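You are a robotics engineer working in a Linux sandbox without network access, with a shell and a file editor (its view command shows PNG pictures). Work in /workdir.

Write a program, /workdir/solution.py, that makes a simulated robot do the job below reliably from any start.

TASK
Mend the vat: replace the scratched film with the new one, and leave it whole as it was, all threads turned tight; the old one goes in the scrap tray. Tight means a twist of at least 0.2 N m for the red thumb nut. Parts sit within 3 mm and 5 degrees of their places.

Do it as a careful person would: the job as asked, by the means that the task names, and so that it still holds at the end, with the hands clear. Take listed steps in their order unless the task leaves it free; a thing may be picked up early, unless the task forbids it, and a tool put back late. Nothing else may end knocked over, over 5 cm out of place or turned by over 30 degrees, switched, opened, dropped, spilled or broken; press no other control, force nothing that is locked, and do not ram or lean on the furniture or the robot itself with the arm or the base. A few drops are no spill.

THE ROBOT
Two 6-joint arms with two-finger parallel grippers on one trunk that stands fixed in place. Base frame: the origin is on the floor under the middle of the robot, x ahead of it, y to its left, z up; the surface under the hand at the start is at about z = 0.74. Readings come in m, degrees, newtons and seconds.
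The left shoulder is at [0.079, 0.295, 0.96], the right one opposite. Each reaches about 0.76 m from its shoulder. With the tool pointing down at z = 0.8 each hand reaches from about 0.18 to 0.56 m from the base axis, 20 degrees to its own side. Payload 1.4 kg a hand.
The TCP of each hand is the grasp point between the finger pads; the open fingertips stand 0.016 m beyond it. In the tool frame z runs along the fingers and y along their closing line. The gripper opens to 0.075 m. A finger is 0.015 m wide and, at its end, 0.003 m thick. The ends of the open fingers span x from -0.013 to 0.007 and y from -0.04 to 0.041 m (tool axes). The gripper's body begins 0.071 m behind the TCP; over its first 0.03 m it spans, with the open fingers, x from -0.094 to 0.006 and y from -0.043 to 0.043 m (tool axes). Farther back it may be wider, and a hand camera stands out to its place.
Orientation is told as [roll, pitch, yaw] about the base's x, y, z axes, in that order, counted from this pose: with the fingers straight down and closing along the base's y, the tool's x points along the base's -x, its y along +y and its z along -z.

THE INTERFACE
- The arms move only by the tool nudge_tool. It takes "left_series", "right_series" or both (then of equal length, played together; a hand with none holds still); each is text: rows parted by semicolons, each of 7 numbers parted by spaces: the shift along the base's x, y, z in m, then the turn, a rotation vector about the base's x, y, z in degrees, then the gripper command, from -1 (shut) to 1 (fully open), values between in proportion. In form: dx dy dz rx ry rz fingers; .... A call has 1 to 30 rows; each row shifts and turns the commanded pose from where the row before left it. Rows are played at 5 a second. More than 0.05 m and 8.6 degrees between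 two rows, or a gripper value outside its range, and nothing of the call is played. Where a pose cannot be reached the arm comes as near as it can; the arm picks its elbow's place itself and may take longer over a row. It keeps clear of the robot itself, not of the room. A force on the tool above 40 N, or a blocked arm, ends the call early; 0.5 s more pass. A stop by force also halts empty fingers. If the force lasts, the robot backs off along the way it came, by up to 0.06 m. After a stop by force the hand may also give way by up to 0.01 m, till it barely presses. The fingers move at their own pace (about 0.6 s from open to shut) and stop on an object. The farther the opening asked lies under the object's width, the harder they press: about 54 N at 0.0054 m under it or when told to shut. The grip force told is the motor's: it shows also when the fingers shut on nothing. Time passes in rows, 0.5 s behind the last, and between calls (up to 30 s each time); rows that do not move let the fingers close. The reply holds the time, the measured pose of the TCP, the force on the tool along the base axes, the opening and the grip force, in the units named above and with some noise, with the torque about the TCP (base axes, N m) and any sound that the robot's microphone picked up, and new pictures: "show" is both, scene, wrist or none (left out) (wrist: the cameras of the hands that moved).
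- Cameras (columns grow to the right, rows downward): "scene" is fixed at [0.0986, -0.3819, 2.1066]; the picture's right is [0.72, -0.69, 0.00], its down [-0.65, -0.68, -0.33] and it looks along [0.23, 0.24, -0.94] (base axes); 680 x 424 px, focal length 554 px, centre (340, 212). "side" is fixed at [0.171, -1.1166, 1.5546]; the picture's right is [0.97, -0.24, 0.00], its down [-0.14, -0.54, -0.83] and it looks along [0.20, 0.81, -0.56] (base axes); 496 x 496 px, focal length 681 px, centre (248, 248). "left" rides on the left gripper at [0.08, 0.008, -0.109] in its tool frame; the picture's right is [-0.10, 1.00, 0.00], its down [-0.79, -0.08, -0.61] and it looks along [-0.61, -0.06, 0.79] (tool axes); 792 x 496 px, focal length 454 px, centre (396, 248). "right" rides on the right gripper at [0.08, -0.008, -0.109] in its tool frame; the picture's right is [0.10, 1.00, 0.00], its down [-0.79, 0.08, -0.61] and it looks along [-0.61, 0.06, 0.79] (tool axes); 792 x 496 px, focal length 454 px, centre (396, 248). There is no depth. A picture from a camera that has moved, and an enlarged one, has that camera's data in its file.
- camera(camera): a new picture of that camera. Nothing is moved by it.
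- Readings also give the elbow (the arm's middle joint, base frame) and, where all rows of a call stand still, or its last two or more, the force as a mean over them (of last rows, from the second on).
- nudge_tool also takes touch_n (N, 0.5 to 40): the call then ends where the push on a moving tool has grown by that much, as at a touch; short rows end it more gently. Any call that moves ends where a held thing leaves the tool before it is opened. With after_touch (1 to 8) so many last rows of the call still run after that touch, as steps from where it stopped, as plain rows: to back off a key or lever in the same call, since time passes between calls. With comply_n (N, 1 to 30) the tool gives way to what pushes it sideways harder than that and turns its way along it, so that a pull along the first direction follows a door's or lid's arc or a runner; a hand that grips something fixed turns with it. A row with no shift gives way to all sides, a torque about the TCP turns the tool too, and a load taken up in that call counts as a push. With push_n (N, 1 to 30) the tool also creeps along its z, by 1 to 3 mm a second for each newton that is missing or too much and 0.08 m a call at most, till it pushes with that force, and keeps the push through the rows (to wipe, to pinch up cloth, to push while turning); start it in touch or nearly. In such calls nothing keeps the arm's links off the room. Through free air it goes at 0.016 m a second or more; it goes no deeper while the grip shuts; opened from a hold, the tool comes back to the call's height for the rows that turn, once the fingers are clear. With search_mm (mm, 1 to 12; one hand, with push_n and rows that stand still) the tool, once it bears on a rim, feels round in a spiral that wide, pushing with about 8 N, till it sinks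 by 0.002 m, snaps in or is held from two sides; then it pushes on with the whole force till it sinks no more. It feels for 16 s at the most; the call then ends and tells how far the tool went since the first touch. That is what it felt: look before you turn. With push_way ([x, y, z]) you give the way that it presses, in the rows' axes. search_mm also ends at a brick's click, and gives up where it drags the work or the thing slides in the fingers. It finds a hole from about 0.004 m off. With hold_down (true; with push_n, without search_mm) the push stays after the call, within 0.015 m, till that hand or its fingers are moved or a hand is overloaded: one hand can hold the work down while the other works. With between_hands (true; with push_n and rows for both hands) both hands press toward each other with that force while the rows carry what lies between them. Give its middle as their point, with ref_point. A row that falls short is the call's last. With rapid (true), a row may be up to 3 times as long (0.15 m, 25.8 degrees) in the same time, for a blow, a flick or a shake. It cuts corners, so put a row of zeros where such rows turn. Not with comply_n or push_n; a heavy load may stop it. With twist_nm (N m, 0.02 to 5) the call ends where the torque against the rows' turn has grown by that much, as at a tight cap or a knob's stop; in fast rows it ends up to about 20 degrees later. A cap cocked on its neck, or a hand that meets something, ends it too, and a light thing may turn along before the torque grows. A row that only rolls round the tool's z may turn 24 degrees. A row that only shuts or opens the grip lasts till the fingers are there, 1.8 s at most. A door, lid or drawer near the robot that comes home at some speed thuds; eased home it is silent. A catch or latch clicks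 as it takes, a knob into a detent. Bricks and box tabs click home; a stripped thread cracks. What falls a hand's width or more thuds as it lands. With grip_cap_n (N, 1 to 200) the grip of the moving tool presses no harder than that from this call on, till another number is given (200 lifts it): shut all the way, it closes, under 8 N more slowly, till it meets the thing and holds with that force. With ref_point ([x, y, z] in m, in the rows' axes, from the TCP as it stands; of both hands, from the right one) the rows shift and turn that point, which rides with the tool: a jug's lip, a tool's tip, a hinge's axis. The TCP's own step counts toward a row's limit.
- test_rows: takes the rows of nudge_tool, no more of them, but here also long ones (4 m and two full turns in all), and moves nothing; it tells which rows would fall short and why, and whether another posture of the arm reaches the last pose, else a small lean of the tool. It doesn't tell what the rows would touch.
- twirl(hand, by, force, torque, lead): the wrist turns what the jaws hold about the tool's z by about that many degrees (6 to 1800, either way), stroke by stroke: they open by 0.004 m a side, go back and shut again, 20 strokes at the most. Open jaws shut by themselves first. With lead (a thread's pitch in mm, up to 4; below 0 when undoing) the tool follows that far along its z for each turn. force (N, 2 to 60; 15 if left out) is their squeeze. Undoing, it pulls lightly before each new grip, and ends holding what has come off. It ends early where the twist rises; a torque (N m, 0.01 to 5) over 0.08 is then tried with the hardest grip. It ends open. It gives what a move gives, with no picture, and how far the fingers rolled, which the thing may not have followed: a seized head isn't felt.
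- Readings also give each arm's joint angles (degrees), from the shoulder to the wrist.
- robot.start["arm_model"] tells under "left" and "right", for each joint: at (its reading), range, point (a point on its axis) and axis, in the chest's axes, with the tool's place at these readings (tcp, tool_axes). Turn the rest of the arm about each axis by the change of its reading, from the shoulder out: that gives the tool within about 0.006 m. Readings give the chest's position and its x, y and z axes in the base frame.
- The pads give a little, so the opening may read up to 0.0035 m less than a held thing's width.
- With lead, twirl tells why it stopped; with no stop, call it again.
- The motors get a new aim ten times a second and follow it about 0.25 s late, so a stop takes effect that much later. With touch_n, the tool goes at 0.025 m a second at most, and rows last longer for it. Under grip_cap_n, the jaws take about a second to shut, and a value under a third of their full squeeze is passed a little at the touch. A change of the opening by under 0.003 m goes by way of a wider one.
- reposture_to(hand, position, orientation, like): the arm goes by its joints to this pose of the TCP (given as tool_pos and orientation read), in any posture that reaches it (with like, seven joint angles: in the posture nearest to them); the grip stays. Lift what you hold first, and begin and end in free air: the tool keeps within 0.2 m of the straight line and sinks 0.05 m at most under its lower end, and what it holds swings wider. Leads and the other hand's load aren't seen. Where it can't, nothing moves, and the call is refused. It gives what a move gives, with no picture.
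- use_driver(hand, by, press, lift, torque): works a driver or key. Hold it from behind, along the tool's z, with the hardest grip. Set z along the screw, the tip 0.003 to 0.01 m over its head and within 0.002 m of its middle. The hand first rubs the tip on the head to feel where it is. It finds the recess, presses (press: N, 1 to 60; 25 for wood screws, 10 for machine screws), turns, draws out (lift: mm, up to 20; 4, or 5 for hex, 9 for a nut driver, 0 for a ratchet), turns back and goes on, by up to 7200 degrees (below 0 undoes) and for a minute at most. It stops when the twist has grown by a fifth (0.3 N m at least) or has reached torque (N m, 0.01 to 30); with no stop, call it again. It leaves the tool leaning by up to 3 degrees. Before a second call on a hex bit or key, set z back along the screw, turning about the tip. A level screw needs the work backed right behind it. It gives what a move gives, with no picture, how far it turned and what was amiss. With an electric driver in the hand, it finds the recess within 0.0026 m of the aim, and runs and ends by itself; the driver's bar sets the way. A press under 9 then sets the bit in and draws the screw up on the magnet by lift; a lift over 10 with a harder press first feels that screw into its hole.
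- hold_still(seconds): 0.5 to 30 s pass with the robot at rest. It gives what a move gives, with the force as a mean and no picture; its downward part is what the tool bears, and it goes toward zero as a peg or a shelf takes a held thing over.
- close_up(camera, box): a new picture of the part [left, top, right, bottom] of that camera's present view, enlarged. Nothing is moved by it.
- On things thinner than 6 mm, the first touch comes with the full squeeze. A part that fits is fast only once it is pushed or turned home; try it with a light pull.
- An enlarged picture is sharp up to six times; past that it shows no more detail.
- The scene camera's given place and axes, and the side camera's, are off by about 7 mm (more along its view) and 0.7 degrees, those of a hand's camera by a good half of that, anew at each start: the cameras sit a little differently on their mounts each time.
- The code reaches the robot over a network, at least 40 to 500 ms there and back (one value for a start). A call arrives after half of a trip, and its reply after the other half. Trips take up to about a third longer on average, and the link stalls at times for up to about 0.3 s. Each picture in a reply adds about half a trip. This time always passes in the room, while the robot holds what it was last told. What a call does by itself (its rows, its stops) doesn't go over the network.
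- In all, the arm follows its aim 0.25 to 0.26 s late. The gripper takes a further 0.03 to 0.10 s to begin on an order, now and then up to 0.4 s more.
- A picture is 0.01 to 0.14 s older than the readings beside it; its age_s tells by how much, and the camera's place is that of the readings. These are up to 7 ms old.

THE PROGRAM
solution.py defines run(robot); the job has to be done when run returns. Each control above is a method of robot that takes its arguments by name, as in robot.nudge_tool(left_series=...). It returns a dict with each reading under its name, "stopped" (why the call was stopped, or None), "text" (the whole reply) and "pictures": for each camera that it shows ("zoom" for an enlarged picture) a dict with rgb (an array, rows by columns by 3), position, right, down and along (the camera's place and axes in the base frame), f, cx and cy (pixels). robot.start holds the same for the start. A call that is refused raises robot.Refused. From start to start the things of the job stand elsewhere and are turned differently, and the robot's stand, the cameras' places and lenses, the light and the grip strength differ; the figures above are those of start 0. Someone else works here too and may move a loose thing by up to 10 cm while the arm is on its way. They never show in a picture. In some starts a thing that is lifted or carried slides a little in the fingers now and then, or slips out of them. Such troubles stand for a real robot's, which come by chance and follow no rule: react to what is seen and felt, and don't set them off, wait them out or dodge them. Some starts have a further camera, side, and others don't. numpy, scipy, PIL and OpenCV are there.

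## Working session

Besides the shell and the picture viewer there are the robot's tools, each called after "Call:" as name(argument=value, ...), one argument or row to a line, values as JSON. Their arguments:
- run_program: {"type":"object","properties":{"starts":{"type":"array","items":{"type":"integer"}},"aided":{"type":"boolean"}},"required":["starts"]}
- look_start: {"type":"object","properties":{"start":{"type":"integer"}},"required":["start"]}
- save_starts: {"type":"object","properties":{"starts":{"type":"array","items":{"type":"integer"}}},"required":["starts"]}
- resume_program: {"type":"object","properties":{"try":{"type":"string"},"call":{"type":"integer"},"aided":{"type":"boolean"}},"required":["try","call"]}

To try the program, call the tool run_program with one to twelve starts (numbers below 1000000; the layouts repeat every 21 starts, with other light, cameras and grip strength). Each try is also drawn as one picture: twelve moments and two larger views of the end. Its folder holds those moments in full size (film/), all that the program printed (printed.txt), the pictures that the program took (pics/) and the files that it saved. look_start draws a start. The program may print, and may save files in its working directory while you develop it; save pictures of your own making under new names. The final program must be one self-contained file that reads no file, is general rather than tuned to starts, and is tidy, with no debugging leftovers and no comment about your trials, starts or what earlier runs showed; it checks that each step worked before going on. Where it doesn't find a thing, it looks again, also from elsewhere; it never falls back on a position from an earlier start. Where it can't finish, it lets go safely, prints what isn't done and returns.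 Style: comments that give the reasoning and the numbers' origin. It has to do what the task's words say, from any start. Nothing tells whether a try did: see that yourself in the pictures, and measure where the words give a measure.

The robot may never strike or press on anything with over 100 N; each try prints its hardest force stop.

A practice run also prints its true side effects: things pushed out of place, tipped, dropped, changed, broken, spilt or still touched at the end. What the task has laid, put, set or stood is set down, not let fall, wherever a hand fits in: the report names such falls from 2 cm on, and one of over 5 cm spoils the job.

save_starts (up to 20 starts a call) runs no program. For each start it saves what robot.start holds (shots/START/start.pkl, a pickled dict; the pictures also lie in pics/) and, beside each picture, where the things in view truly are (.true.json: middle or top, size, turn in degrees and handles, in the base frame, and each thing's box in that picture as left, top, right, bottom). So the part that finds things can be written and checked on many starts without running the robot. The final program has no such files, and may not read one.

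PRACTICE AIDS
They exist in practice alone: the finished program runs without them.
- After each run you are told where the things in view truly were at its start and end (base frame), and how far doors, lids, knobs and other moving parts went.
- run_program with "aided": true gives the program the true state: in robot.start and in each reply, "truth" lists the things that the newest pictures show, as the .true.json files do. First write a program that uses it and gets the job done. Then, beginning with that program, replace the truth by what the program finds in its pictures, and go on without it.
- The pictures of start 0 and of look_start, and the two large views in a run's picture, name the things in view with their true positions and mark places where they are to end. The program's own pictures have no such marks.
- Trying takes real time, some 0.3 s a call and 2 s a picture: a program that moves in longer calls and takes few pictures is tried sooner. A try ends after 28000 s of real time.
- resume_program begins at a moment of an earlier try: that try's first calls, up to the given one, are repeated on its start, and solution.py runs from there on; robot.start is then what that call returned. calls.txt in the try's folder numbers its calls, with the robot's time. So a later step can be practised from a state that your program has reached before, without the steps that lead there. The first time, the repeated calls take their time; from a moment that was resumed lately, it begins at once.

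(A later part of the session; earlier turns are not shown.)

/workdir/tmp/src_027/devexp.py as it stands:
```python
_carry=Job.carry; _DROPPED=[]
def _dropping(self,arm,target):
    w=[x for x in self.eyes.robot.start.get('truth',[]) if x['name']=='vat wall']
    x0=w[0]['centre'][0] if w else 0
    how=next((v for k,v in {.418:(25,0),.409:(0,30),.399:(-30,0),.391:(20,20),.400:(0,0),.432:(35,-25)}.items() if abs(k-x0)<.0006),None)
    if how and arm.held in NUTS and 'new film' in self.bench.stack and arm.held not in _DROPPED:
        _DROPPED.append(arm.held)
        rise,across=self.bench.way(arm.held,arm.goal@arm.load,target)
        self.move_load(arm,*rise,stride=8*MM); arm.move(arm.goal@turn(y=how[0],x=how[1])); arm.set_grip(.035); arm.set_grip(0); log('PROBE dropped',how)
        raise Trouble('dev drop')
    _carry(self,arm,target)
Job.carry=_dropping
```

Call:
run_program(
  starts=[117,118,119,120,121,122,123,124,125,126,127,128],
  aided=true,
)

```text
start 117: the program ran to its end; ended at 1548 s after 910 calls; force stops 0; side effects: none; picture: runs/029_start117/film.png
truly, at the start (base frame, m): vat bottom frame middle [0.4, 0.135, 0.774], turned -129.0 degrees; new film middle [0.358, 0.355, 0.745], turned -94.0 degrees; sealing ring middle [0.4, 0.135, 0.765], turned -129.0 degrees; vat wall middle [0.4, 0.135, 0.784], turned -129.0 degrees; red thumb nut middle [0.464, 0.215, 0.805], turned -129.0 degrees; red thumb nut middle [0.336, 0.056, 0.805], turned -129.0 degrees; scratched film middle [0.4, 0.135, 0.755], turned -129.0 degrees; scrap tray top [0.366, -0.203, 0.744], turned -63.0 degrees; scrap tray middle [0.366, -0.203, 0.752], turned -63.0 degrees; vat leaflet middle [0.725, 0.153, 0.873], turned -93.0 degrees
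truly, at the end (base frame, m): vat bottom frame middle [0.442, 0.102, 0.774], turned -90.0 degrees; new film middle [0.441, 0.102, 0.755], turned -90.0 degrees; sealing ring middle [0.442, 0.103, 0.765], turned -90.0 degrees; vat wall middle [0.441, 0.102, 0.784], turned -90.0 degrees; red thumb nut middle [0.441, 0.204, 0.805], turned 98.0 degrees; red thumb nut middle [0.442, 0.0, 0.805], turned 111.0 degrees; scratched film middle [0.368, -0.203, 0.749], turned -63.0 degrees; scrap tray top [0.366, -0.203, 0.744], turned -63.0 degrees; scrap tray middle [0.366, -0.203, 0.752], turned -63.0 degrees; vat leaflet middle [0.725, 0.153, 0.873], turned -93.0 degrees
The vat is mended.

start 118: the program ran to its end; ended at 1211 s after 686 calls; force stops 0; side effects: none; picture: runs/029_start118/film.png
truly, at the start (base frame, m): vat bottom frame middle [0.432, 0.119, 0.774], turned -56.0 degrees; new film middle [0.247, 0.249, 0.745], turned -54.0 degrees; sealing ring middle [0.432, 0.119, 0.765], turned -56.0 degrees; vat wall middle [0.432, 0.119, 0.784], turned -56.0 degrees; red thumb nut middle [0.375, 0.204, 0.805], turned -56.0 degrees; red thumb nut middle [0.49, 0.035, 0.805], turned -56.0 degrees; scratched film middle [0.432, 0.119, 0.755], turned -56.0 degrees; scrap tray top [0.662, -0.11, 0.744], turned -56.0 degrees; vat leaflet middle [0.726, 0.29, 0.873], turned -49.0 degrees
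truly, at the end (base frame, m): vat bottom frame middle [0.434, 0.118, 0.774], turned -56.0 degrees; new film middle [0.434, 0.117, 0.755], turned -56.0 degrees; sealing ring middle [0.434, 0.118, 0.765], turned -56.0 degrees; vat wall middle [0.433, 0.119, 0.784], turned -56.0 degrees; red thumb nut middle [0.376, 0.202, 0.805], turned -24.0 degrees; red thumb nut middle [0.491, 0.034, 0.805], turned 157.0 degrees; scratched film middle [0.657, -0.11, 0.749], turned -57.0 degrees; scrap tray top [0.662, -0.11, 0.744], turned -56.0 degrees; square keep middle [0.141, 0.679, 0.777], turned -39.0 degrees; timbered storey middle [0.078, 0.615, 0.763], turned -53.0 degrees
The vat is mended.

start 119: the program ran to its end; ended at 1449 s after 859 calls; force stops 0; side effects: none; picture: runs/029_start119/film.png
truly, at the start (base frame, m): vat bottom frame middle [0.409, 0.14, 0.774], turned -92.0 degrees; new film middle [0.281, 0.365, 0.745], turned -75.0 degrees; sealing ring middle [0.409, 0.14, 0.765], turned -92.0 degrees; vat wall middle [0.409, 0.14, 0.784], turned -92.0 degrees; red thumb nut middle [0.412, 0.242, 0.805], turned -92.0 degrees; red thumb nut middle [0.406, 0.039, 0.805], turned -92.0 degrees; scratched film middle [0.409, 0.14, 0.755], turned -92.0 degrees; scrap tray top [0.372, -0.195, 0.744], turned -69.0 degrees; scrap tray middle [0.372, -0.195, 0.752], turned -69.0 degrees; vat leaflet middle [0.659, 0.166, 0.873], turned -80.0 degrees
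truly, at the end (base frame, m): vat bottom frame middle [0.412, 0.141, 0.774], turned -93.0 degrees; new film middle [0.413, 0.142, 0.755], turned -93.0 degrees; sealing ring middle [0.412, 0.141, 0.765], turned -93.0 degrees; vat wall middle [0.412, 0.14, 0.784], turned -93.0 degrees; red thumb nut middle [0.417, 0.243, 0.805], turned 106.0 degrees; red thumb nut middle [0.407, 0.039, 0.805], turned 104.0 degrees; scratched film middle [0.376, -0.196, 0.749], turned -69.0 degrees; scrap tray top [0.372, -0.195, 0.744], turned -69.0 degrees; vat leaflet middle [0.659, 0.166, 0.873], turned -80.0 degrees; scrap tray middle [0.372, -0.195, 0.752], turned -69.0 degrees; timbered storey middle [0.39, 0.68, 0.763], turned -98.0 degrees; square keep middle [0.48, 0.68, 0.777], turned -84.0 degrees; keep roof middle [0.3, 0.68, 0.765], turned -86.0 degrees
The vat is mended.

start 120: the program ran to its end; ended at 1570 s after 727 calls; force stops 0; side effects: none; picture: runs/029_start120/film.png
truly, at the start (base frame, m): vat bottom frame middle [0.399, 0.091, 0.774], turned -101.0 degrees; new film middle [0.251, 0.304, 0.745], turned -98.0 degrees; sealing ring middle [0.399, 0.091, 0.765], turned -101.0 degrees; vat wall middle [0.399, 0.091, 0.784], turned -101.0 degrees; red thumb nut middle [0.418, 0.191, 0.805], turned -101.0 degrees; red thumb nut middle [0.38, -0.009, 0.805], turned -101.0 degrees; scratched film middle [0.399, 0.091, 0.755], turned -101.0 degrees; scrap tray top [0.399, -0.24, 0.744], turned -98.0 degrees; scrap tray middle [0.399, -0.24, 0.752], turned -98.0 degrees; vat leaflet middle [0.655, -0.002, 0.873], turned -95.0 degrees
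truly, at the end (base frame, m): vat bottom frame middle [0.398, 0.092, 0.774], turned -100.0 degrees; new film middle [0.399, 0.092, 0.755], turned -100.0 degrees; sealing ring middle [0.399, 0.091, 0.765], turned -100.0 degrees; vat wall middle [0.399, 0.092, 0.784], turned -100.0 degrees; red thumb nut middle [0.416, 0.192, 0.805], turned -68.0 degrees; red thumb nut middle [0.381, -0.009, 0.805], turned 89.0 degrees; scratched film middle [0.4, -0.241, 0.749], turned -98.0 degrees; scrap tray top [0.399, -0.24, 0.744], turned -98.0 degrees; timbered storey middle [0.39, 0.68, 0.763], turned -98.0 degrees; square keep middle [0.48, 0.68, 0.777], turned -84.0 degrees; scrap tray middle [0.399, -0.24, 0.752], turned -98.0 degrees
Could not put on the new film this time: stopped in row 9 (left hand): the held thing left the tool; the commanded pose is now the measured one.
The vat is mended.

start 121: the program ran to its end; ended at 1503 s after 801 calls; force stops 0; side effects: none; picture: runs/029_start121/film.png
truly, at the start (base frame, m): vat bottom frame middle [0.48, 0.094, 0.774], turned -116.0 degrees; new film middle [0.416, 0.382, 0.745], turned -90.0 degrees; sealing ring middle [0.48, 0.094, 0.765], turned -116.0 degrees; vat wall middle [0.48, 0.094, 0.784], turned -116.0 degrees; red thumb nut middle [0.525, 0.185, 0.805], turned -116.0 degrees; red thumb nut middle [0.435, 0.002, 0.805], turned -116.0 degrees; scratched film middle [0.48, 0.094, 0.755], turned -116.0 degrees; scrap tray top [0.343, -0.212, 0.744], turned -88.0 degrees; scrap tray middle [0.343, -0.212, 0.752], turned -88.0 degrees; vat leaflet middle [0.746, 0.134, 0.873], turned -88.0 degrees
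truly, at the end (base frame, m): vat bottom frame middle [0.456, 0.095, 0.774], turned -98.0 degrees; new film middle [0.456, 0.096, 0.755], turned -98.0 degrees; sealing ring middle [0.456, 0.096, 0.765], turned -98.0 degrees; vat wall middle [0.455, 0.095, 0.784], turned -98.0 degrees; red thumb nut middle [0.47, 0.196, 0.805], turned 162.0 degrees; red thumb nut middle [0.441, -0.006, 0.805], turned -130.0 degrees; scratched film middle [0.345, -0.211, 0.749], turned -88.0 degrees; scrap tray top [0.343, -0.212, 0.744], turned -88.0 degrees; scrap tray middle [0.343, -0.212, 0.752], turned -88.0 degrees; vat leaflet middle [0.746, 0.134, 0.873], turned -88.0 degrees
The vat is mended.

start 122: the program ran to its end; ended at 1518 s after 742 calls; force stops 0; side effects: none; picture: runs/029_start122/film.png
truly, at the start (base frame, m): vat bottom frame middle [0.52, 0.015, 0.774], turned -104.0 degrees; new film middle [0.395, 0.406, 0.745], turned -99.0 degrees; sealing ring middle [0.52, 0.015, 0.765], turned -104.0 degrees; vat wall middle [0.52, 0.015, 0.784], turned -104.0 degrees; red thumb nut middle [0.545, 0.114, 0.805], turned -104.0 degrees; red thumb nut middle [0.496, -0.084, 0.805], turned -104.0 degrees; scratched film middle [0.52, 0.015, 0.755], turned -104.0 degrees; scrap tray top [0.307, -0.124, 0.744], turned -92.0 degrees; scrap tray middle [0.307, -0.124, 0.752], turned -92.0 degrees
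truly, at the end (base frame, m): vat bottom frame middle [0.52, 0.016, 0.774], turned -104.0 degrees; new film middle [0.52, 0.017, 0.755], turned -104.0 degrees; sealing ring middle [0.52, 0.016, 0.765], turned -104.0 degrees; vat wall middle [0.52, 0.015, 0.784], turned -104.0 degrees; red thumb nut middle [0.545, 0.115, 0.805], turned -1.0 degrees; red thumb nut middle [0.496, -0.083, 0.805], turned 90.0 degrees; scratched film middle [0.311, -0.122, 0.749], turned -92.0 degrees; scrap tray top [0.307, -0.124, 0.744], turned -92.0 degrees; yellow flag middle [0.265, 0.728, 0.765], turned -90.0 degrees; keep roof middle [0.35, 0.73, 0.765], turned -86.0 degrees; timbered storey middle [0.44, 0.73, 0.763], turned -98.0 degrees; gate wall middle [0.265, 0.855, 0.766], turned -92.0 degrees; square keep middle [0.53, 0.73, 0.777], turned -84.0 degrees; plain wall middle [0.335, 0.855, 0.766], turned -87.0 degrees; scrap tray middle [0.307, -0.124, 0.752], turned -92.0 degrees; plain wall middle [0.405, 0.855, 0.766], turned -94.0 degrees
The vat is mended.

start 123: the program ran to its end; ended at 1425 s after 670 calls; force stops 0; side effects: none; picture: runs/029_start123/film.png
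truly, at the start (base frame, m): vat bottom frame middle [0.534, 0.117, 0.774], turned -80.0 degrees; new film middle [0.369, 0.356, 0.745], turned -94.0 degrees; sealing ring middle [0.534, 0.117, 0.765], turned -80.0 degrees; vat wall middle [0.534, 0.117, 0.784], turned -80.0 degrees; red thumb nut middle [0.517, 0.218, 0.805], turned -80.0 degrees; red thumb nut middle [0.552, 0.017, 0.805], turned -80.0 degrees; scratched film middle [0.534, 0.117, 0.755], turned -80.0 degrees; scrap tray top [0.474, -0.248, 0.744], turned -98.0 degrees; scrap tray middle [0.474, -0.248, 0.752], turned -98.0 degrees
truly, at the end (base frame, m): vat bottom frame middle [0.535, 0.114, 0.774], turned -81.0 degrees; new film middle [0.535, 0.114, 0.755], turned -81.0 degrees; sealing ring middle [0.534, 0.114, 0.765], turned -80.0 degrees; vat wall middle [0.535, 0.115, 0.784], turned -80.0 degrees; red thumb nut middle [0.518, 0.215, 0.805], turned -110.0 degrees; red thumb nut middle [0.552, 0.014, 0.805], turned 103.0 degrees; scratched film middle [0.476, -0.251, 0.749], turned -98.0 degrees; scrap tray top [0.474, -0.248, 0.744], turned -98.0 degrees; yellow flag middle [0.315, 0.678, 0.765], turned -90.0 degrees; keep roof middle [0.4, 0.68, 0.765], turned -86.0 degrees; timbered storey middle [0.49, 0.68, 0.763], turned -98.0 degrees; plain wall middle [0.385, 0.805, 0.766], turned -87.0 degrees; scrap tray middle [0.474, -0.248, 0.752], turned -98.0 degrees; plain wall middle [0.455, 0.805, 0.766], turned -94.0 degrees; square keep middle [0.58, 0.68, 0.777], turned -84.0 degrees; plain wall middle [0.525, 0.805, 0.766], turned -88.0 degrees
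The vat is mended.

start 124: the program ran to its end; ended at 1316 s after 744 calls; force stops 0; side effects: none; picture: runs/029_start124/film.png
truly, at the start (base frame, m): vat bottom frame middle [0.392, 0.133, 0.774], turned -115.0 degrees; new film middle [0.312, 0.347, 0.745], turned -84.0 degrees; sealing ring middle [0.392, 0.133, 0.765], turned -115.0 degrees; vat wall middle [0.392, 0.133, 0.784], turned -115.0 degrees; red thumb nut middle [0.434, 0.225, 0.805], turned -115.0 degrees; red thumb nut middle [0.349, 0.04, 0.805], turned -115.0 degrees; scratched film middle [0.392, 0.133, 0.755], turned -115.0 degrees; scrap tray top [0.36, -0.186, 0.744], turned -86.0 degrees; scrap tray middle [0.36, -0.186, 0.752], turned -86.0 degrees; vat leaflet middle [0.667, 0.181, 0.873], turned -95.0 degrees
truly, at the end (base frame, m): vat bottom frame middle [0.423, 0.121, 0.774], turned -106.0 degrees; new film middle [0.423, 0.122, 0.755], turned -106.0 degrees; sealing ring middle [0.423, 0.12, 0.765], turned -106.0 degrees; vat wall middle [0.424, 0.12, 0.784], turned -106.0 degrees; red thumb nut middle [0.451, 0.219, 0.805], turned -73.0 degrees; red thumb nut middle [0.396, 0.023, 0.805], turned 171.0 degrees; scratched film middle [0.365, -0.185, 0.749], turned -86.0 degrees; scrap tray top [0.36, -0.186, 0.744], turned -86.0 degrees; vat leaflet middle [0.667, 0.181, 0.873], turned -95.0 degrees; scrap tray middle [0.36, -0.186, 0.752], turned -86.0 degrees
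The vat is mended.

start 125: the program ran to its end; ended at 1381 s after 735 calls; force stops 0; side effects: none; picture: runs/029_start125/film.png
truly, at the start (base frame, m): vat bottom frame middle [0.506, 0.138, 0.774], turned -69.0 degrees; new film middle [0.313, 0.252, 0.745], turned -86.0 degrees; sealing ring middle [0.506, 0.138, 0.765], turned -69.0 degrees; vat wall middle [0.506, 0.138, 0.784], turned -69.0 degrees; red thumb nut middle [0.469, 0.234, 0.805], turned -69.0 degrees; red thumb nut middle [0.542, 0.043, 0.805], turned -69.0 degrees; scratched film middle [0.506, 0.138, 0.755], turned -69.0 degrees; scrap tray top [0.379, -0.196, 0.744], turned -103.0 degrees; scrap tray middle [0.379, -0.196, 0.752], turned -103.0 degrees; vat leaflet middle [0.729, 0.081, 0.873], turned -89.0 degrees
truly, at the end (base frame, m): vat bottom frame middle [0.507, 0.14, 0.774], turned -69.0 degrees; new film middle [0.507, 0.139, 0.755], turned -69.0 degrees; sealing ring middle [0.507, 0.139, 0.765], turned -69.0 degrees; vat wall middle [0.506, 0.14, 0.784], turned -69.0 degrees; red thumb nut middle [0.47, 0.235, 0.805], turned -35.0 degrees; red thumb nut middle [0.544, 0.044, 0.805], turned -124.0 degrees; scratched film middle [0.379, -0.197, 0.749], turned -103.0 degrees; scrap tray top [0.379, -0.196, 0.744], turned -103.0 degrees; yellow flag middle [0.265, 0.628, 0.765], turned -90.0 degrees; keep roof middle [0.35, 0.63, 0.765], turned -86.0 degrees; timbered storey middle [0.44, 0.63, 0.763], turned -98.0 degrees; plain wall middle [0.335, 0.755, 0.766], turned -87.0 degrees; square keep middle [0.53, 0.63, 0.777], turned -84.0 degrees; plain wall middle [0.405, 0.755, 0.766], turned -94.0 degrees; plain wall middle [0.475,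 0.755, 0.766], turned -88.0 degrees; scrap tray middle [0.379, -0.196, 0.752], turned -103.0 degrees
The vat is mended.

start 126: the program ran to its end; ended at 1248 s after 728 calls; force stops 0; side effects: none; picture: runs/029_start126/film.png
truly, at the start (base frame, m): vat bottom frame middle [0.57, 0.14, 0.774], turned -75.0 degrees; new film middle [0.364, 0.254, 0.745], turned -73.0 degrees; sealing ring middle [0.57, 0.14, 0.765], turned -75.0 degrees; vat wall middle [0.57, 0.14, 0.784], turned -75.0 degrees; red thumb nut middle [0.543, 0.238, 0.805], turned -75.0 degrees; red thumb nut middle [0.597, 0.041, 0.805], turned -75.0 degrees; scratched film middle [0.57, 0.14, 0.755], turned -75.0 degrees; scrap tray top [0.366, -0.321, 0.744], turned -98.0 degrees; scrap tray middle [0.366, -0.321, 0.752], turned -98.0 degrees
truly, at the end (base frame, m): vat bottom frame middle [0.557, 0.139, 0.774], turned -75.0 degrees; new film middle [0.557, 0.14, 0.755], turned -75.0 degrees; sealing ring middle [0.556, 0.14, 0.765], turned -75.0 degrees; vat wall middle [0.557, 0.138, 0.784], turned -75.0 degrees; red thumb nut middle [0.531, 0.238, 0.805], turned -39.0 degrees; red thumb nut middle [0.582, 0.04, 0.805], turned 120.0 degrees; scratched film middle [0.37, -0.325, 0.749], turned -98.0 degrees; scrap tray top [0.366, -0.321, 0.744], turned -98.0 degrees; yellow flag middle [0.315, 0.578, 0.765], turned -90.0 degrees; keep roof middle [0.4, 0.58, 0.765], turned -86.0 degrees; gate wall middle [0.315, 0.705, 0.766], turned -92.0 degrees; scrap tray middle [0.366, -0.321, 0.752], turned -98.0 degrees; plain wall middle [0.385, 0.705, 0.766], turned -87.0 degrees; timbered storey middle [0.49, 0.58, 0.763], turned -98.0 degrees; plain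 wall middle [0.455, 0.705, 0.766], turned -94.0 degrees; square keep middle [0.58, 0.58, 0.777], turned -84.0 degrees
The vat is mended.

start 127: the program ran to its end; ended at 1281 s after 667 calls; force stops 0; side effects: none; picture: runs/029_start127/film.png
truly, at the start (base frame, m): vat bottom frame middle [0.516, 0.123, 0.774], turned -36.0 degrees; new film middle [0.249, 0.181, 0.745], turned -34.0 degrees; sealing ring middle [0.516, 0.123, 0.765], turned -36.0 degrees; vat wall middle [0.516, 0.123, 0.784], turned -36.0 degrees; red thumb nut middle [0.434, 0.182, 0.805], turned -36.0 degrees; red thumb nut middle [0.599, 0.063, 0.805], turned -36.0 degrees; scratched film middle [0.516, 0.123, 0.755], turned -36.0 degrees; scrap tray top [0.68, -0.128, 0.744], turned -54.0 degrees
truly, at the end (base frame, m): vat bottom frame middle [0.518, 0.135, 0.774], turned -36.0 degrees; new film middle [0.518, 0.135, 0.755], turned -36.0 degrees; sealing ring middle [0.518, 0.134, 0.765], turned -36.0 degrees; vat wall middle [0.518, 0.135, 0.784], turned -36.0 degrees; red thumb nut middle [0.435, 0.194, 0.805], turned 63.0 degrees; red thumb nut middle [0.601, 0.075, 0.805], turned 110.0 degrees; scratched film middle [0.679, -0.127, 0.749], turned -54.0 degrees; scrap tray top [0.68, -0.128, 0.744], turned -54.0 degrees; square keep middle [0.141, 0.608, 0.777], turned -39.0 degrees; plain wall middle [0.014, 0.658, 0.766], turned -43.0 degrees; plain wall middle [-0.035, 0.608, 0.766], turned -49.0 degrees
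The vat is mended.

start 128: the program ran to its end; ended at 1376 s after 712 calls; force stops 0; side effects: none; picture: runs/029_start128/film.png
truly, at the start (base frame, m): vat bottom frame middle [0.498, 0.091, 0.774], turned -116.0 degrees; new film middle [0.461, 0.35, 0.745], turned -94.0 degrees; sealing ring middle [0.498, 0.091, 0.765], turned -116.0 degrees; vat wall middle [0.498, 0.091, 0.784], turned -116.0 degrees; red thumb nut middle [0.543, 0.183, 0.805], turned -116.0 degrees; red thumb nut middle [0.454, -0.001, 0.805], turned -116.0 degrees; scratched film middle [0.498, 0.091, 0.755], turned -116.0 degrees; scrap tray top [0.388, -0.201, 0.744], turned -92.0 degrees; scrap tray middle [0.388, -0.201, 0.752], turned -92.0 degrees; yellow flag middle [0.315, 0.678, 0.765], turned -90.0 degrees; keep roof middle [0.4, 0.68, 0.765], turned -86.0 degrees; timbered storey middle [0.49, 0.68, 0.763], turned -98.0 degrees; gate wall middle [0.315, 0.805, 0.766], turned -92.0 degrees; plain wall middle [0.385, 0.805, 0.766], turned -87.0 degrees; plain wall middle [0.455, 0.805, 0.766], turned -94.0 degrees; square keep middle [0.58, 0.68, 0.777], turned -84.0 degrees
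truly, at the end (base frame, m): vat bottom frame middle [0.498, 0.091, 0.774], turned -116.0 degrees; new film middle [0.498, 0.09, 0.755], turned -116.0 degrees; sealing ring middle [0.497, 0.09, 0.765], turned -116.0 degrees; vat wall middle [0.498, 0.09, 0.784], turned -116.0 degrees; red thumb nut middle [0.542, 0.182, 0.805], turned -87.0 degrees; red thumb nut middle [0.453, -0.001, 0.805], turned 76.0 degrees; scratched film middle [0.39, -0.203, 0.749], turned -92.0 degrees; scrap tray top [0.389, -0.201, 0.744], turned -92.0 degrees; timbered storey middle [0.49, 0.68, 0.763], turned -98.0 degrees; scrap tray middle [0.389, -0.201, 0.752], turned -92.0 degrees; orange tray middle [-0.1, -0.66, 0.755], turned -180.0 degrees; square keep middle [0.58, 0.68, 0.777], turned -84.0 degrees
The vat is mended.
```

```bash
cd /workdir && grep PROBE runs/029_start{117,119,121,124}/out.txt | cut -c1-450 | head -40
```

```text
runs/029_start117/out.txt:PROBE VAR 0.4
runs/029_start117/out.txt:PROBE l 0.15 | 1790:2 1760:1 | 1590:0 1561:6 | 1391:-3 1361:-2 | 1192:-2 1162:-1 | 992:2 962:0 | 792:3 762:0 | 593:2 564:7 | 394:3 364:4 | 194:-2 164:-2 | 55:4 [0.77, 0.798] [0.798, 0.813]
runs/029_start117/out.txt:PROBE l -0.9 45:2 35:2 25:-1 16:6 6:-5 -4:8 -14:5 -24:6 -34:8 | -44:4^ -53:5^ -63:4^ -73:8^ -83:6^ -93:9^ -103:9^ -113:6^ -123:7^^ -133:7^^ -143:4^^ -153:11^^ -163:3^^ -173:11^^ -183:-1^^^ -192:8^^^ -202:10^^^ -211:37^^^ -211:49^^^ -211:44^^^ | -211:35^^^^ -211:37^^^^ -212:69^^^^ [0.769, 0.802] [0.797, 0.812]
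runs/029_start117/out.txt:PROBE l 0.03 -188:-3^^^^ | -18:-1^^^^^ 11:-5^^^^ [0.769, 0.802] [0.798, 0.813]
runs/029_start117/out.txt:PROBE r 0.15 | 1790:-3 1760:7 | 1591:-1 1561:-4 | 1391:-8 1361:5 | 1192:2 1161:-1 | 992:3 962:4 | 793:7 762:0 | 592:2 563:1 | 394:-1 364:-3 | 194:6 164:2 | 54:1 [0.77, 0.798] [0.798, 0.813]
runs/029_start117/out.txt:PROBE r -0.9 44:2 34:-1 24:6 15:5 5:9 -5:3 -15:4 -25:7 -35:6 | -44:7 -54:5 -64:2 -74:11 -83:9 -93:5 -103:6 -113:13 -123:13 -132:11 -142:14 -152:24 -162:18 -172:15 -181:23 -192:15 -194:68 [0.769, 0.798] [0.797, 0.813]
runs/029_start117/out.txt:PROBE l -0.9 | 1:-1 -9:6 -19:-1 -29:6 -38:9 -48:2 -58:15 -68:10 -78:9 -87:11 -97:16 -107:11 -117:14 -126:13 -135:11 -145:15 -154:11 -162:14 -173:17 -181:19 | -191:17 -197:50 -197:38 -197:57 [0.77, 0.798] [0.797, 0.812]
runs/029_start117/out.txt:PROBE l -0.52 -197:21 -197:-6 -196:-13 -194:-3 -192:-2 -190:-10 -188:-12 -188:-2 -186:-8 [0.77, 0.798] [0.797, 0.812]
runs/029_start117/out.txt:PROBE l -0.44 -180:-12 -174:0 -168:-10 -164:-11 | -159:-5 -157:-12 [0.77, 0.798] [0.798, 0.813]
runs/029_start117/out.txt:PROBE l -0.9 -162:19 | -170:15 -180:14 -190:8 -198:53 -197:51 -197:40 -197:62 [0.77, 0.798] [0.797, 0.812]
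runs/029_start117/out.txt:PROBE r -0.9 | -194:24 -194:69 [0.77, 0.798] [0.797, 0.813]
runs/029_start117/out.txt:PROBE r -0.51 -194:40 -194:10 -193:-3 -192:-6 -190:-7 -188:-10 -186:-9 -185:-10 -183:-16 [0.77, 0.798] [0.797, 0.812]
runs/029_start117/out.txt:PROBE r -0.43 | -178:-10 -173:-11 -166:-14 -160:-11 -154:-8 [0.77, 0.798] [0.797, 0.813]
runs/029_start117/out.txt:PROBE r -0.9 -161:3 -171:14 -181:18 | -189:22 -194:65 [0.77, 0.798] [0.797, 0.812]
runs/029_start119/out.txt:PROBE VAR 0.409
runs/029_start119/out.txt:PROBE l 0.15 | 1790:2 1760:2 | 1590:1 1561:3 | 1392:7 1361:1 | 1192:3 1162:4 | 993:2 963:4 | 794:2 764:-2 | 594:0 565:8 | 395:0 365:0 | 196:4 166:2 | 54:6 [0.77, 0.798] [0.798, 0.813]
runs/029_start119/out.txt:PROBE l 0.03 46:4 38:0 30:7 23:6 14:1 11:3 [0.77, 0.798] [0.798, 0.813]
runs/029_start119/out.txt:PROBE r 0.15 | 1790:0 1760:1 | 1591:1 1561:-1 | 1392:2 1362:1 | 1193:2 1163:0 | 994:4 964:4 | 796:9 766:7 | 596:7 567:5 | 397:0 368:-3 | 198:1 167:5 | 55:-1 [0.77, 0.798] [0.798, 0.813]
runs/029_start119/out.txt:PROBE r -0.15 45:5 35:-3 25:1 15:5 5:1 -5:2 -15:3 -25:9 -31:7 | -40:2 -50:0 -54:15 [0.77, 0.798] [0.798, 0.813]
runs/029_start119/out.txt:PROBE l -0.3 | 2:6 -8:4 -18:8 -28:3 -38:5 -48:5 -58:9 -67:8 -77:9 -87:10 -97:13 -107:11 [0.77, 0.798] [0.798, 0.813]
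runs/029_start119/out.txt:PROBE r -0.9 | -62:10 -72:8 -82:11 -92:13 -102:17 -112:12 -122:13 -132:14 -141:12 -151:12 -161:19 -171:15 -181:20 -191:14 -199:66 [0.77, 0.798] [0.797, 0.812]
runs/029_start119/out.txt:PROBE l -0.9 | -116:8 -126:12 -136:10 -146:10 -155:15 -166:10 -174:18 -184:14 -194:20 -197:78 [0.77, 0.798] [0.797, 0.813]
runs/029_start119/out.txt:PROBE l -0.52 -197:47 -197:21 -197:8 -196:-6 -194:-6 -192:-4 -190:-10 -188:-9 -186:-3 [0.77, 0.798] [0.797, 0.812]
runs/029_start119/out.txt:PROBE l -0.44 -180:-8 -175:-3 -168:7 -162:-12 -158:-7 [0.77, 0.798] [0.798, 0.813]
runs/029_start119/out.txt:PROBE l -0.9 -165:15 -174:18 -185:16 -195:15 -197:72 [0.77, 0.798] [0.797, 0.812]
runs/029_start119/out.txt:PROBE r -0.9 | -199:57 [0.77, 0.798] [0.797, 0.813]
runs/029_start119/out.txt:PROBE r -0.52 -199:32 -198:-4 -198:-3 -196:-10 | -195:-7 -194:-8 -192:-11 -190:-12 -188:-14 [0.77, 0.798] [0.797, 0.812]
runs/029_start119/out.txt:PROBE r -0.44 -182:-11 -176:-8 -170:-19 -164:-4 -159:-17 [0.77, 0.798] [0.798, 0.813]
runs/029_start119/out.txt:PROBE r -0.9 -166:22 -176:21 -186:19 -194:13 | -199:49 -199:34 -199:68 [0.77, 0.798] [0.797, 0.812]
runs/029_start121/out.txt:PROBE VAR 0.48
runs/029_start121/out.txt:PROBE l 0.15 | 1790:5^ 1760:-1^ | 1591:0^ 1561:6^ | 1391:4^ 1361:1^ | 1191:6 1162:7^ | 993:7 963:3 | 793:1 764:1 | 594:0 565:5 | 395:4 366:1 | 196:-1 166:-2 | 54:2 [0.77, 0.798] [0.798, 0.813]
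runs/029_start121/out.txt:PROBE l 0.05 47:8 38:-1 31:5 23:4 18:1 [0.77, 0.798] [0.798, 0.813]
runs/029_start121/out.txt:PROBE r 0.15 | 1790:0 1760:5 | 1591:3 1561:-2 | 1391:4 1361:0 | 1192:-3 1162:2 | 992:3 962:3 | 792:7 762:4 | 591:0 562:3 | 393:0 363:0 | 316:5 [0.77, 0.798] [0.799, 0.814]
runs/029_start121/out.txt:PROBE r -0.9 | 306:2 296:8 286:5 276:5 266:3 256:1 246:-2 236:1 226:9 217:1 207:4 196:-5 186:-3 177:5 167:0 157:2 146:-2 136:3 126:0 117:4 | 106:-1 96:3 86:6 76:-1 66:0 56:5 46:4 36:5 26:3 17:-2 8:4 -2:6 -12:10 -21:12 -29:21 -39:23 -46:31 -55:43 -67:9 -77:11 | -78:45 -77:27 -80:66 [0.77, 0.798] [0.798, 0.813]
runs/029_start121/out.txt:PROBE l -0.9 | 11:10 2:5 -8:11 -18:12 -28:2 -37:4 -46:26 -55:26 -64:37 -73:51 -75:32 -78:66 [0.77, 0.798] [0.798, 0.813]
runs/029_start121/out.txt:PROBE l -0.19 -79:18 -79:2 -78:-15 -78:-28 -78:-36 -77:-36 -76:-43 -74:-45 -72:-42 -69:-39 -68:-38 [0.77, 0.798] [0.798, 0.813]
runs/029_start121/out.txt:PROBE l -0.11 -61:-17 -55:-30 -49:-21 -43:-20 -39:-12 [0.77, 0.798] [0.798, 0.813]
runs/029_start121/out.txt:PROBE l -0.9 -45:16 -54:31 -63:43 -71:31 -79:56 [0.77, 0.798] [0.798, 0.813]
runs/029_start121/out.txt:PROBE r -0.9 | -79:60 [0.77, 0.798] [0.798, 0.813]
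runs/029_start121/out.txt:PROBE r -0.19 -80:23 -79:4 -79:-19 -79:-30 | -78:-17 -78:-42 -77:-54 -75:-61 -73:-55 -71:-56 -70:-55 -68:-36 [0.77, 0.798] [0.798, 0.813]
```

```bash
cd /workdir && cat src/devexp.py && wc -l src/*
```

```text
def _nutyaw(job,arm):
    r=job.eyes.robot.last; p=job.bench.seat(arm.side+' nut')[:3,3]
    n=sorted([x for x in r.get('truth',[]) if 'nut' in x['name']],key=lambda x:norm(np.array(x['centre'])-p))
    w=[x for x in r.get('truth',[]) if x['name']=='vat wall']; b=[x for x in r.get('truth',[]) if x['name']=='vat bottom frame']
    return (wrapped(n[0]['yaw']-b[0]['yaw']) if n and b else None), (w[0]['foot_top_z'] if w else '?'), (n[0]['foot_top_z'] if n else '?')
_Z={}; _RES=[0]
def _hold(job,arm,name):
    job.other(arm).withdraw()
    if name=='wall': return job.take(arm,"wall",tab_grip(arm),2*TAB_HALF)
    if name=='nut':
        u=max(job.bench.undone[arm.side+' nut'],0)*MM
        return job.take(arm,"wall",turn(z=90-90*arm.outward)@tool_at((-99*MM,0,WALL+NUT_COLLAR+2*MM+u),0,35),2*NUT_RADIUS)
    job.take(arm,name,turn(z=90-90*arm.outward)@tool_at((-109*MM,0,3.5*MM),0,35),2*TAB_HALF)
def _work(job,arm,ops,hold='wall',lift=0):
    """ops: list of (target undone turns or ('by',d), step degrees or 0 for fast)"""
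    holder,nut=job.other(arm),arm.side+' nut'; U=job.bench.undone
    _hold(job,holder,hold); t=job.grip_seated_nut(arm,nut)
    if lift: holder.move(shift(z=lift*MM)@holder.goal,stride=3*MM); state(holder,'PROBE pressed')
    def sync():
        y=_nutyaw(job,arm)[0]
        if y is not None:
            z=_Z.setdefault(nut,y-360*U[nut]); U[nut]+=wrapped(y-z-360*U[nut])/360
    sync(); yaw=None
    for target,step in ops:
        if isinstance(target,tuple): target=U[nut]+target[1]
        o=[]; hard=0; sign=np.sign(target-U[nut]); n=0
        while sign*(target-U[nut])>1.5/360 and hard<1 and n<150:
            n+=1; end=t.high if sign>0 else t.low
            if yaw is None or abs(end-yaw)<3:
                yaw=t.low if sign>0 else t.high; t.regrip(yaw,U[nut],anchor=True); sync(); o.append('|')
            d=sign*min(abs(end-yaw),abs(target-U[nut])*360,step or 170)
            if step: arm.follow([t.at(yaw+d,U[nut])])
            elif not arm.follow(t.sweep(yaw+d,U[nut],d/360),rapid=True,**({'twist_nm':.22} if sign<0 else {})): hard=1
            yaw+=d; U[nut]+=d/360; sync(); o.append('%d:%d'%(round(U[nut]*360),round(arm.twist*100))+'^'*max(0,round((_nutyaw(job,arm)[1][-1] if _nutyaw(job,arm)[1]!='?' else 0)*1000)-798))
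            if hard>=1: yaw=None
            hard+=(arm.twist>.55)+.34*(arm.twist>.4)
        log('PROBE',arm.side[0],round(target,2),*o,*_nutyaw(job,arm)[1:])
    job.release(arm)
    if lift: holder.move(shift(z=-lift*MM)@holder.goal,stride=3*MM)
    job.release(holder)
_steps=Job.steps
def _more(self):
    s=_steps(self); l,r=self.arms
    w=[x for x in self.eyes.robot.start.get('truth',[]) if x['name']=='vat wall']
    x0=w[0]['centre'][0] if w else float(_os.environ.get('X0',.4))
    T=(-.9,10); F=(.15,0); B=(('by',.03),2); B2=(('by',.08),6)
    W=lambda *v:[('work',_work,self,*x) for x in v]
    V={.400:s[:15]+W((l,[F,T,(('by',.62),0)]),(r,[F,T]),(l,[T,B,B2,T]),(r,[T,B,B2,T])),
       .409:s[:15]+W((l,[F,(.03,8)]),(r,[F,(-.15,10)]),(l,[(-.3,10)]),(r,[T]),(l,[T,B,B2,T]),(r,[T,B,B2,T])),
       .3915:s[:15]+W((l,[(1,0)]),(r,[F,T,B,B2,T],'nut'),(l,[F,T,B,B2,T],'nut')),
       .480:s[:15]+W((l,[F,(.05,8)]),(r,[F,T],'nut'),(l,[T,B,B2,T],'nut'),(r,[T,B,B2,T],'nut'))}
    k=min(V,key=lambda a:abs(a-x0))
    if abs(k-x0)>.0006: return s
    log('PROBE VAR',k)
    return V[k]
Job.steps=_more
   120 src/a_geom.py
   228 src/b_shapes.py
   222 src/c_vision.py
   320 src/d_arm.py
    56 src/devexp.py
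    54 src/devlog.py
    16 src/devrun.py
   303 src/e_bench.py
    45 src/exp_base.py
   231 src/f_eyes.py
   606 src/g_job.py
    11 src/header.txt
    42 src/kin0.py
   109 src/vis0.py
  2363 total
```

```bash
cd /workdir && grep PROBE runs/029_start{121,124}/out.txt | cut -c18-520 | tail -22
```

```text
/out.txt:PROBE r 0.15 | 1790:0 1760:5 | 1591:3 1561:-2 | 1391:4 1361:0 | 1192:-3 1162:2 | 992:3 962:3 | 792:7 762:4 | 591:0 562:3 | 393:0 363:0 | 316:5 [0.77, 0.798] [0.799, 0.814]
/out.txt:PROBE r -0.9 | 306:2 296:8 286:5 276:5 266:3 256:1 246:-2 236:1 226:9 217:1 207:4 196:-5 186:-3 177:5 167:0 157:2 146:-2 136:3 126:0 117:4 | 106:-1 96:3 86:6 76:-1 66:0 56:5 46:4 36:5 26:3 17:-2 8:4 -2:6 -12:10 -21:12 -29:21 -39:23 -46:31 -55:43 -67:9 -77:11 | -78:45 -77:27 -80:66 [0.77, 0.798] [0.798, 0.813]
/out.txt:PROBE l -0.9 | 11:10 2:5 -8:11 -18:12 -28:2 -37:4 -46:26 -55:26 -64:37 -73:51 -75:32 -78:66 [0.77, 0.798] [0.798, 0.813]
/out.txt:PROBE l -0.19 -79:18 -79:2 -78:-15 -78:-28 -78:-36 -77:-36 -76:-43 -74:-45 -72:-42 -69:-39 -68:-38 [0.77, 0.798] [0.798, 0.813]
/out.txt:PROBE l -0.11 -61:-17 -55:-30 -49:-21 -43:-20 -39:-12 [0.77, 0.798] [0.798, 0.813]
/out.txt:PROBE l -0.9 -45:16 -54:31 -63:43 -71:31 -79:56 [0.77, 0.798] [0.798, 0.813]
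/out.txt:PROBE r -0.9 | -79:60 [0.77, 0.798] [0.798, 0.813]
/out.txt:PROBE r -0.19 -80:23 -79:4 -79:-19 -79:-30 | -78:-17 -78:-42 -77:-54 -75:-61 -73:-55 -71:-56 -70:-55 -68:-36 [0.77, 0.798] [0.798, 0.813]
/out.txt:PROBE r -0.11 -62:-43 -55:-36 -49:-37 -43:-32 -39:-28 [0.77, 0.798] [0.798, 0.813]
/out.txt:PROBE r -0.9 -42:39 -49:38 -57:45 -65:62 [0.77, 0.798] [0.798, 0.813]
/out.txt:PROBE VAR 0.3915
/out.txt:PROBE l 1 | 1790:3 1760:4 | 1590:-1 1561:0 | 1391:4 1361:-4 | 1191:-3 1161:5 | 992:8 962:4 | 793:4 763:1 | 593:0 564:-1 | 394:1 364:7 | 360:4 [0.77, 0.798] [0.799, 0.814]
/out.txt:PROBE r 0.15 | 1791:3 1761:4 | 1591:4 1561:-1 | 1391:2 1361:-2 | 1192:2 1162:-1 | 990:-8 961:1 | 791:0 761:1 | 593:6 563:3 | 393:4 363:3 | 195:1 166:-3 | 54:3 [0.77, 0.798] [0.798, 0.813]
/out.txt:PROBE r -0.9 44:-3 34:5 24:6 14:9 4:6 -6:4^ -16:3^ -26:4^ -35:9^ | -43:15^ -53:13^ -61:22^ -71:25^ -79:36^ -88:33^ -96:40^ -102:51^ -104:41^ -106:54^ [0.77, 0.799] [0.798, 0.813]
/out.txt:PROBE r -0.26 -107:25^ -106:7^ -107:-1^ -106:-20^ -105:-22^ -105:-30^ -104:-31^ -103:-31^ -103:-7^ -101:-33^ -100:-33^ -99:-32^ -97:-38^ -95:-41^ [0.77, 0.799] [0.798, 0.813]
/out.txt:PROBE r -0.18 -89:-34^ -83:-27^ -77:-30^ -71:-16^ -66:-19^ [0.77, 0.799] [0.798, 0.813]
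/out.txt:PROBE r -0.9 -69:25^ -77:32^ -86:15^ -94:40^ -102:34^ -110:54^ -118:65^ [0.77, 0.799] [0.798, 0.813]
/out.txt:PROBE l 0.15 | 211:9^ 181:8 | 56:10 54:1 [0.77, 0.798] [0.798, 0.813]
/out.txt:PROBE l -0.9 43:3 34:9 24:9 14:15 4:7 -2:59 [0.77, 0.798] [0.798, 0.813]
/out.txt:PROBE l 0.02 -3:26 -3:1 -2:-5 0:-7 2:-10 4:-10 6:-3 8:-5 [0.77, 0.798] [0.798, 0.813]
/out.txt:PROBE l 0.1 14:-7 20:-2 26:-6 32:0 36:-9 [0.77, 0.798] [0.798, 0.813]
/out.txt:PROBE l -0.9 28:15 19:10 9:10 -1:13 -2:68 [0.77, 0.798] [0.798, 0.813]
```

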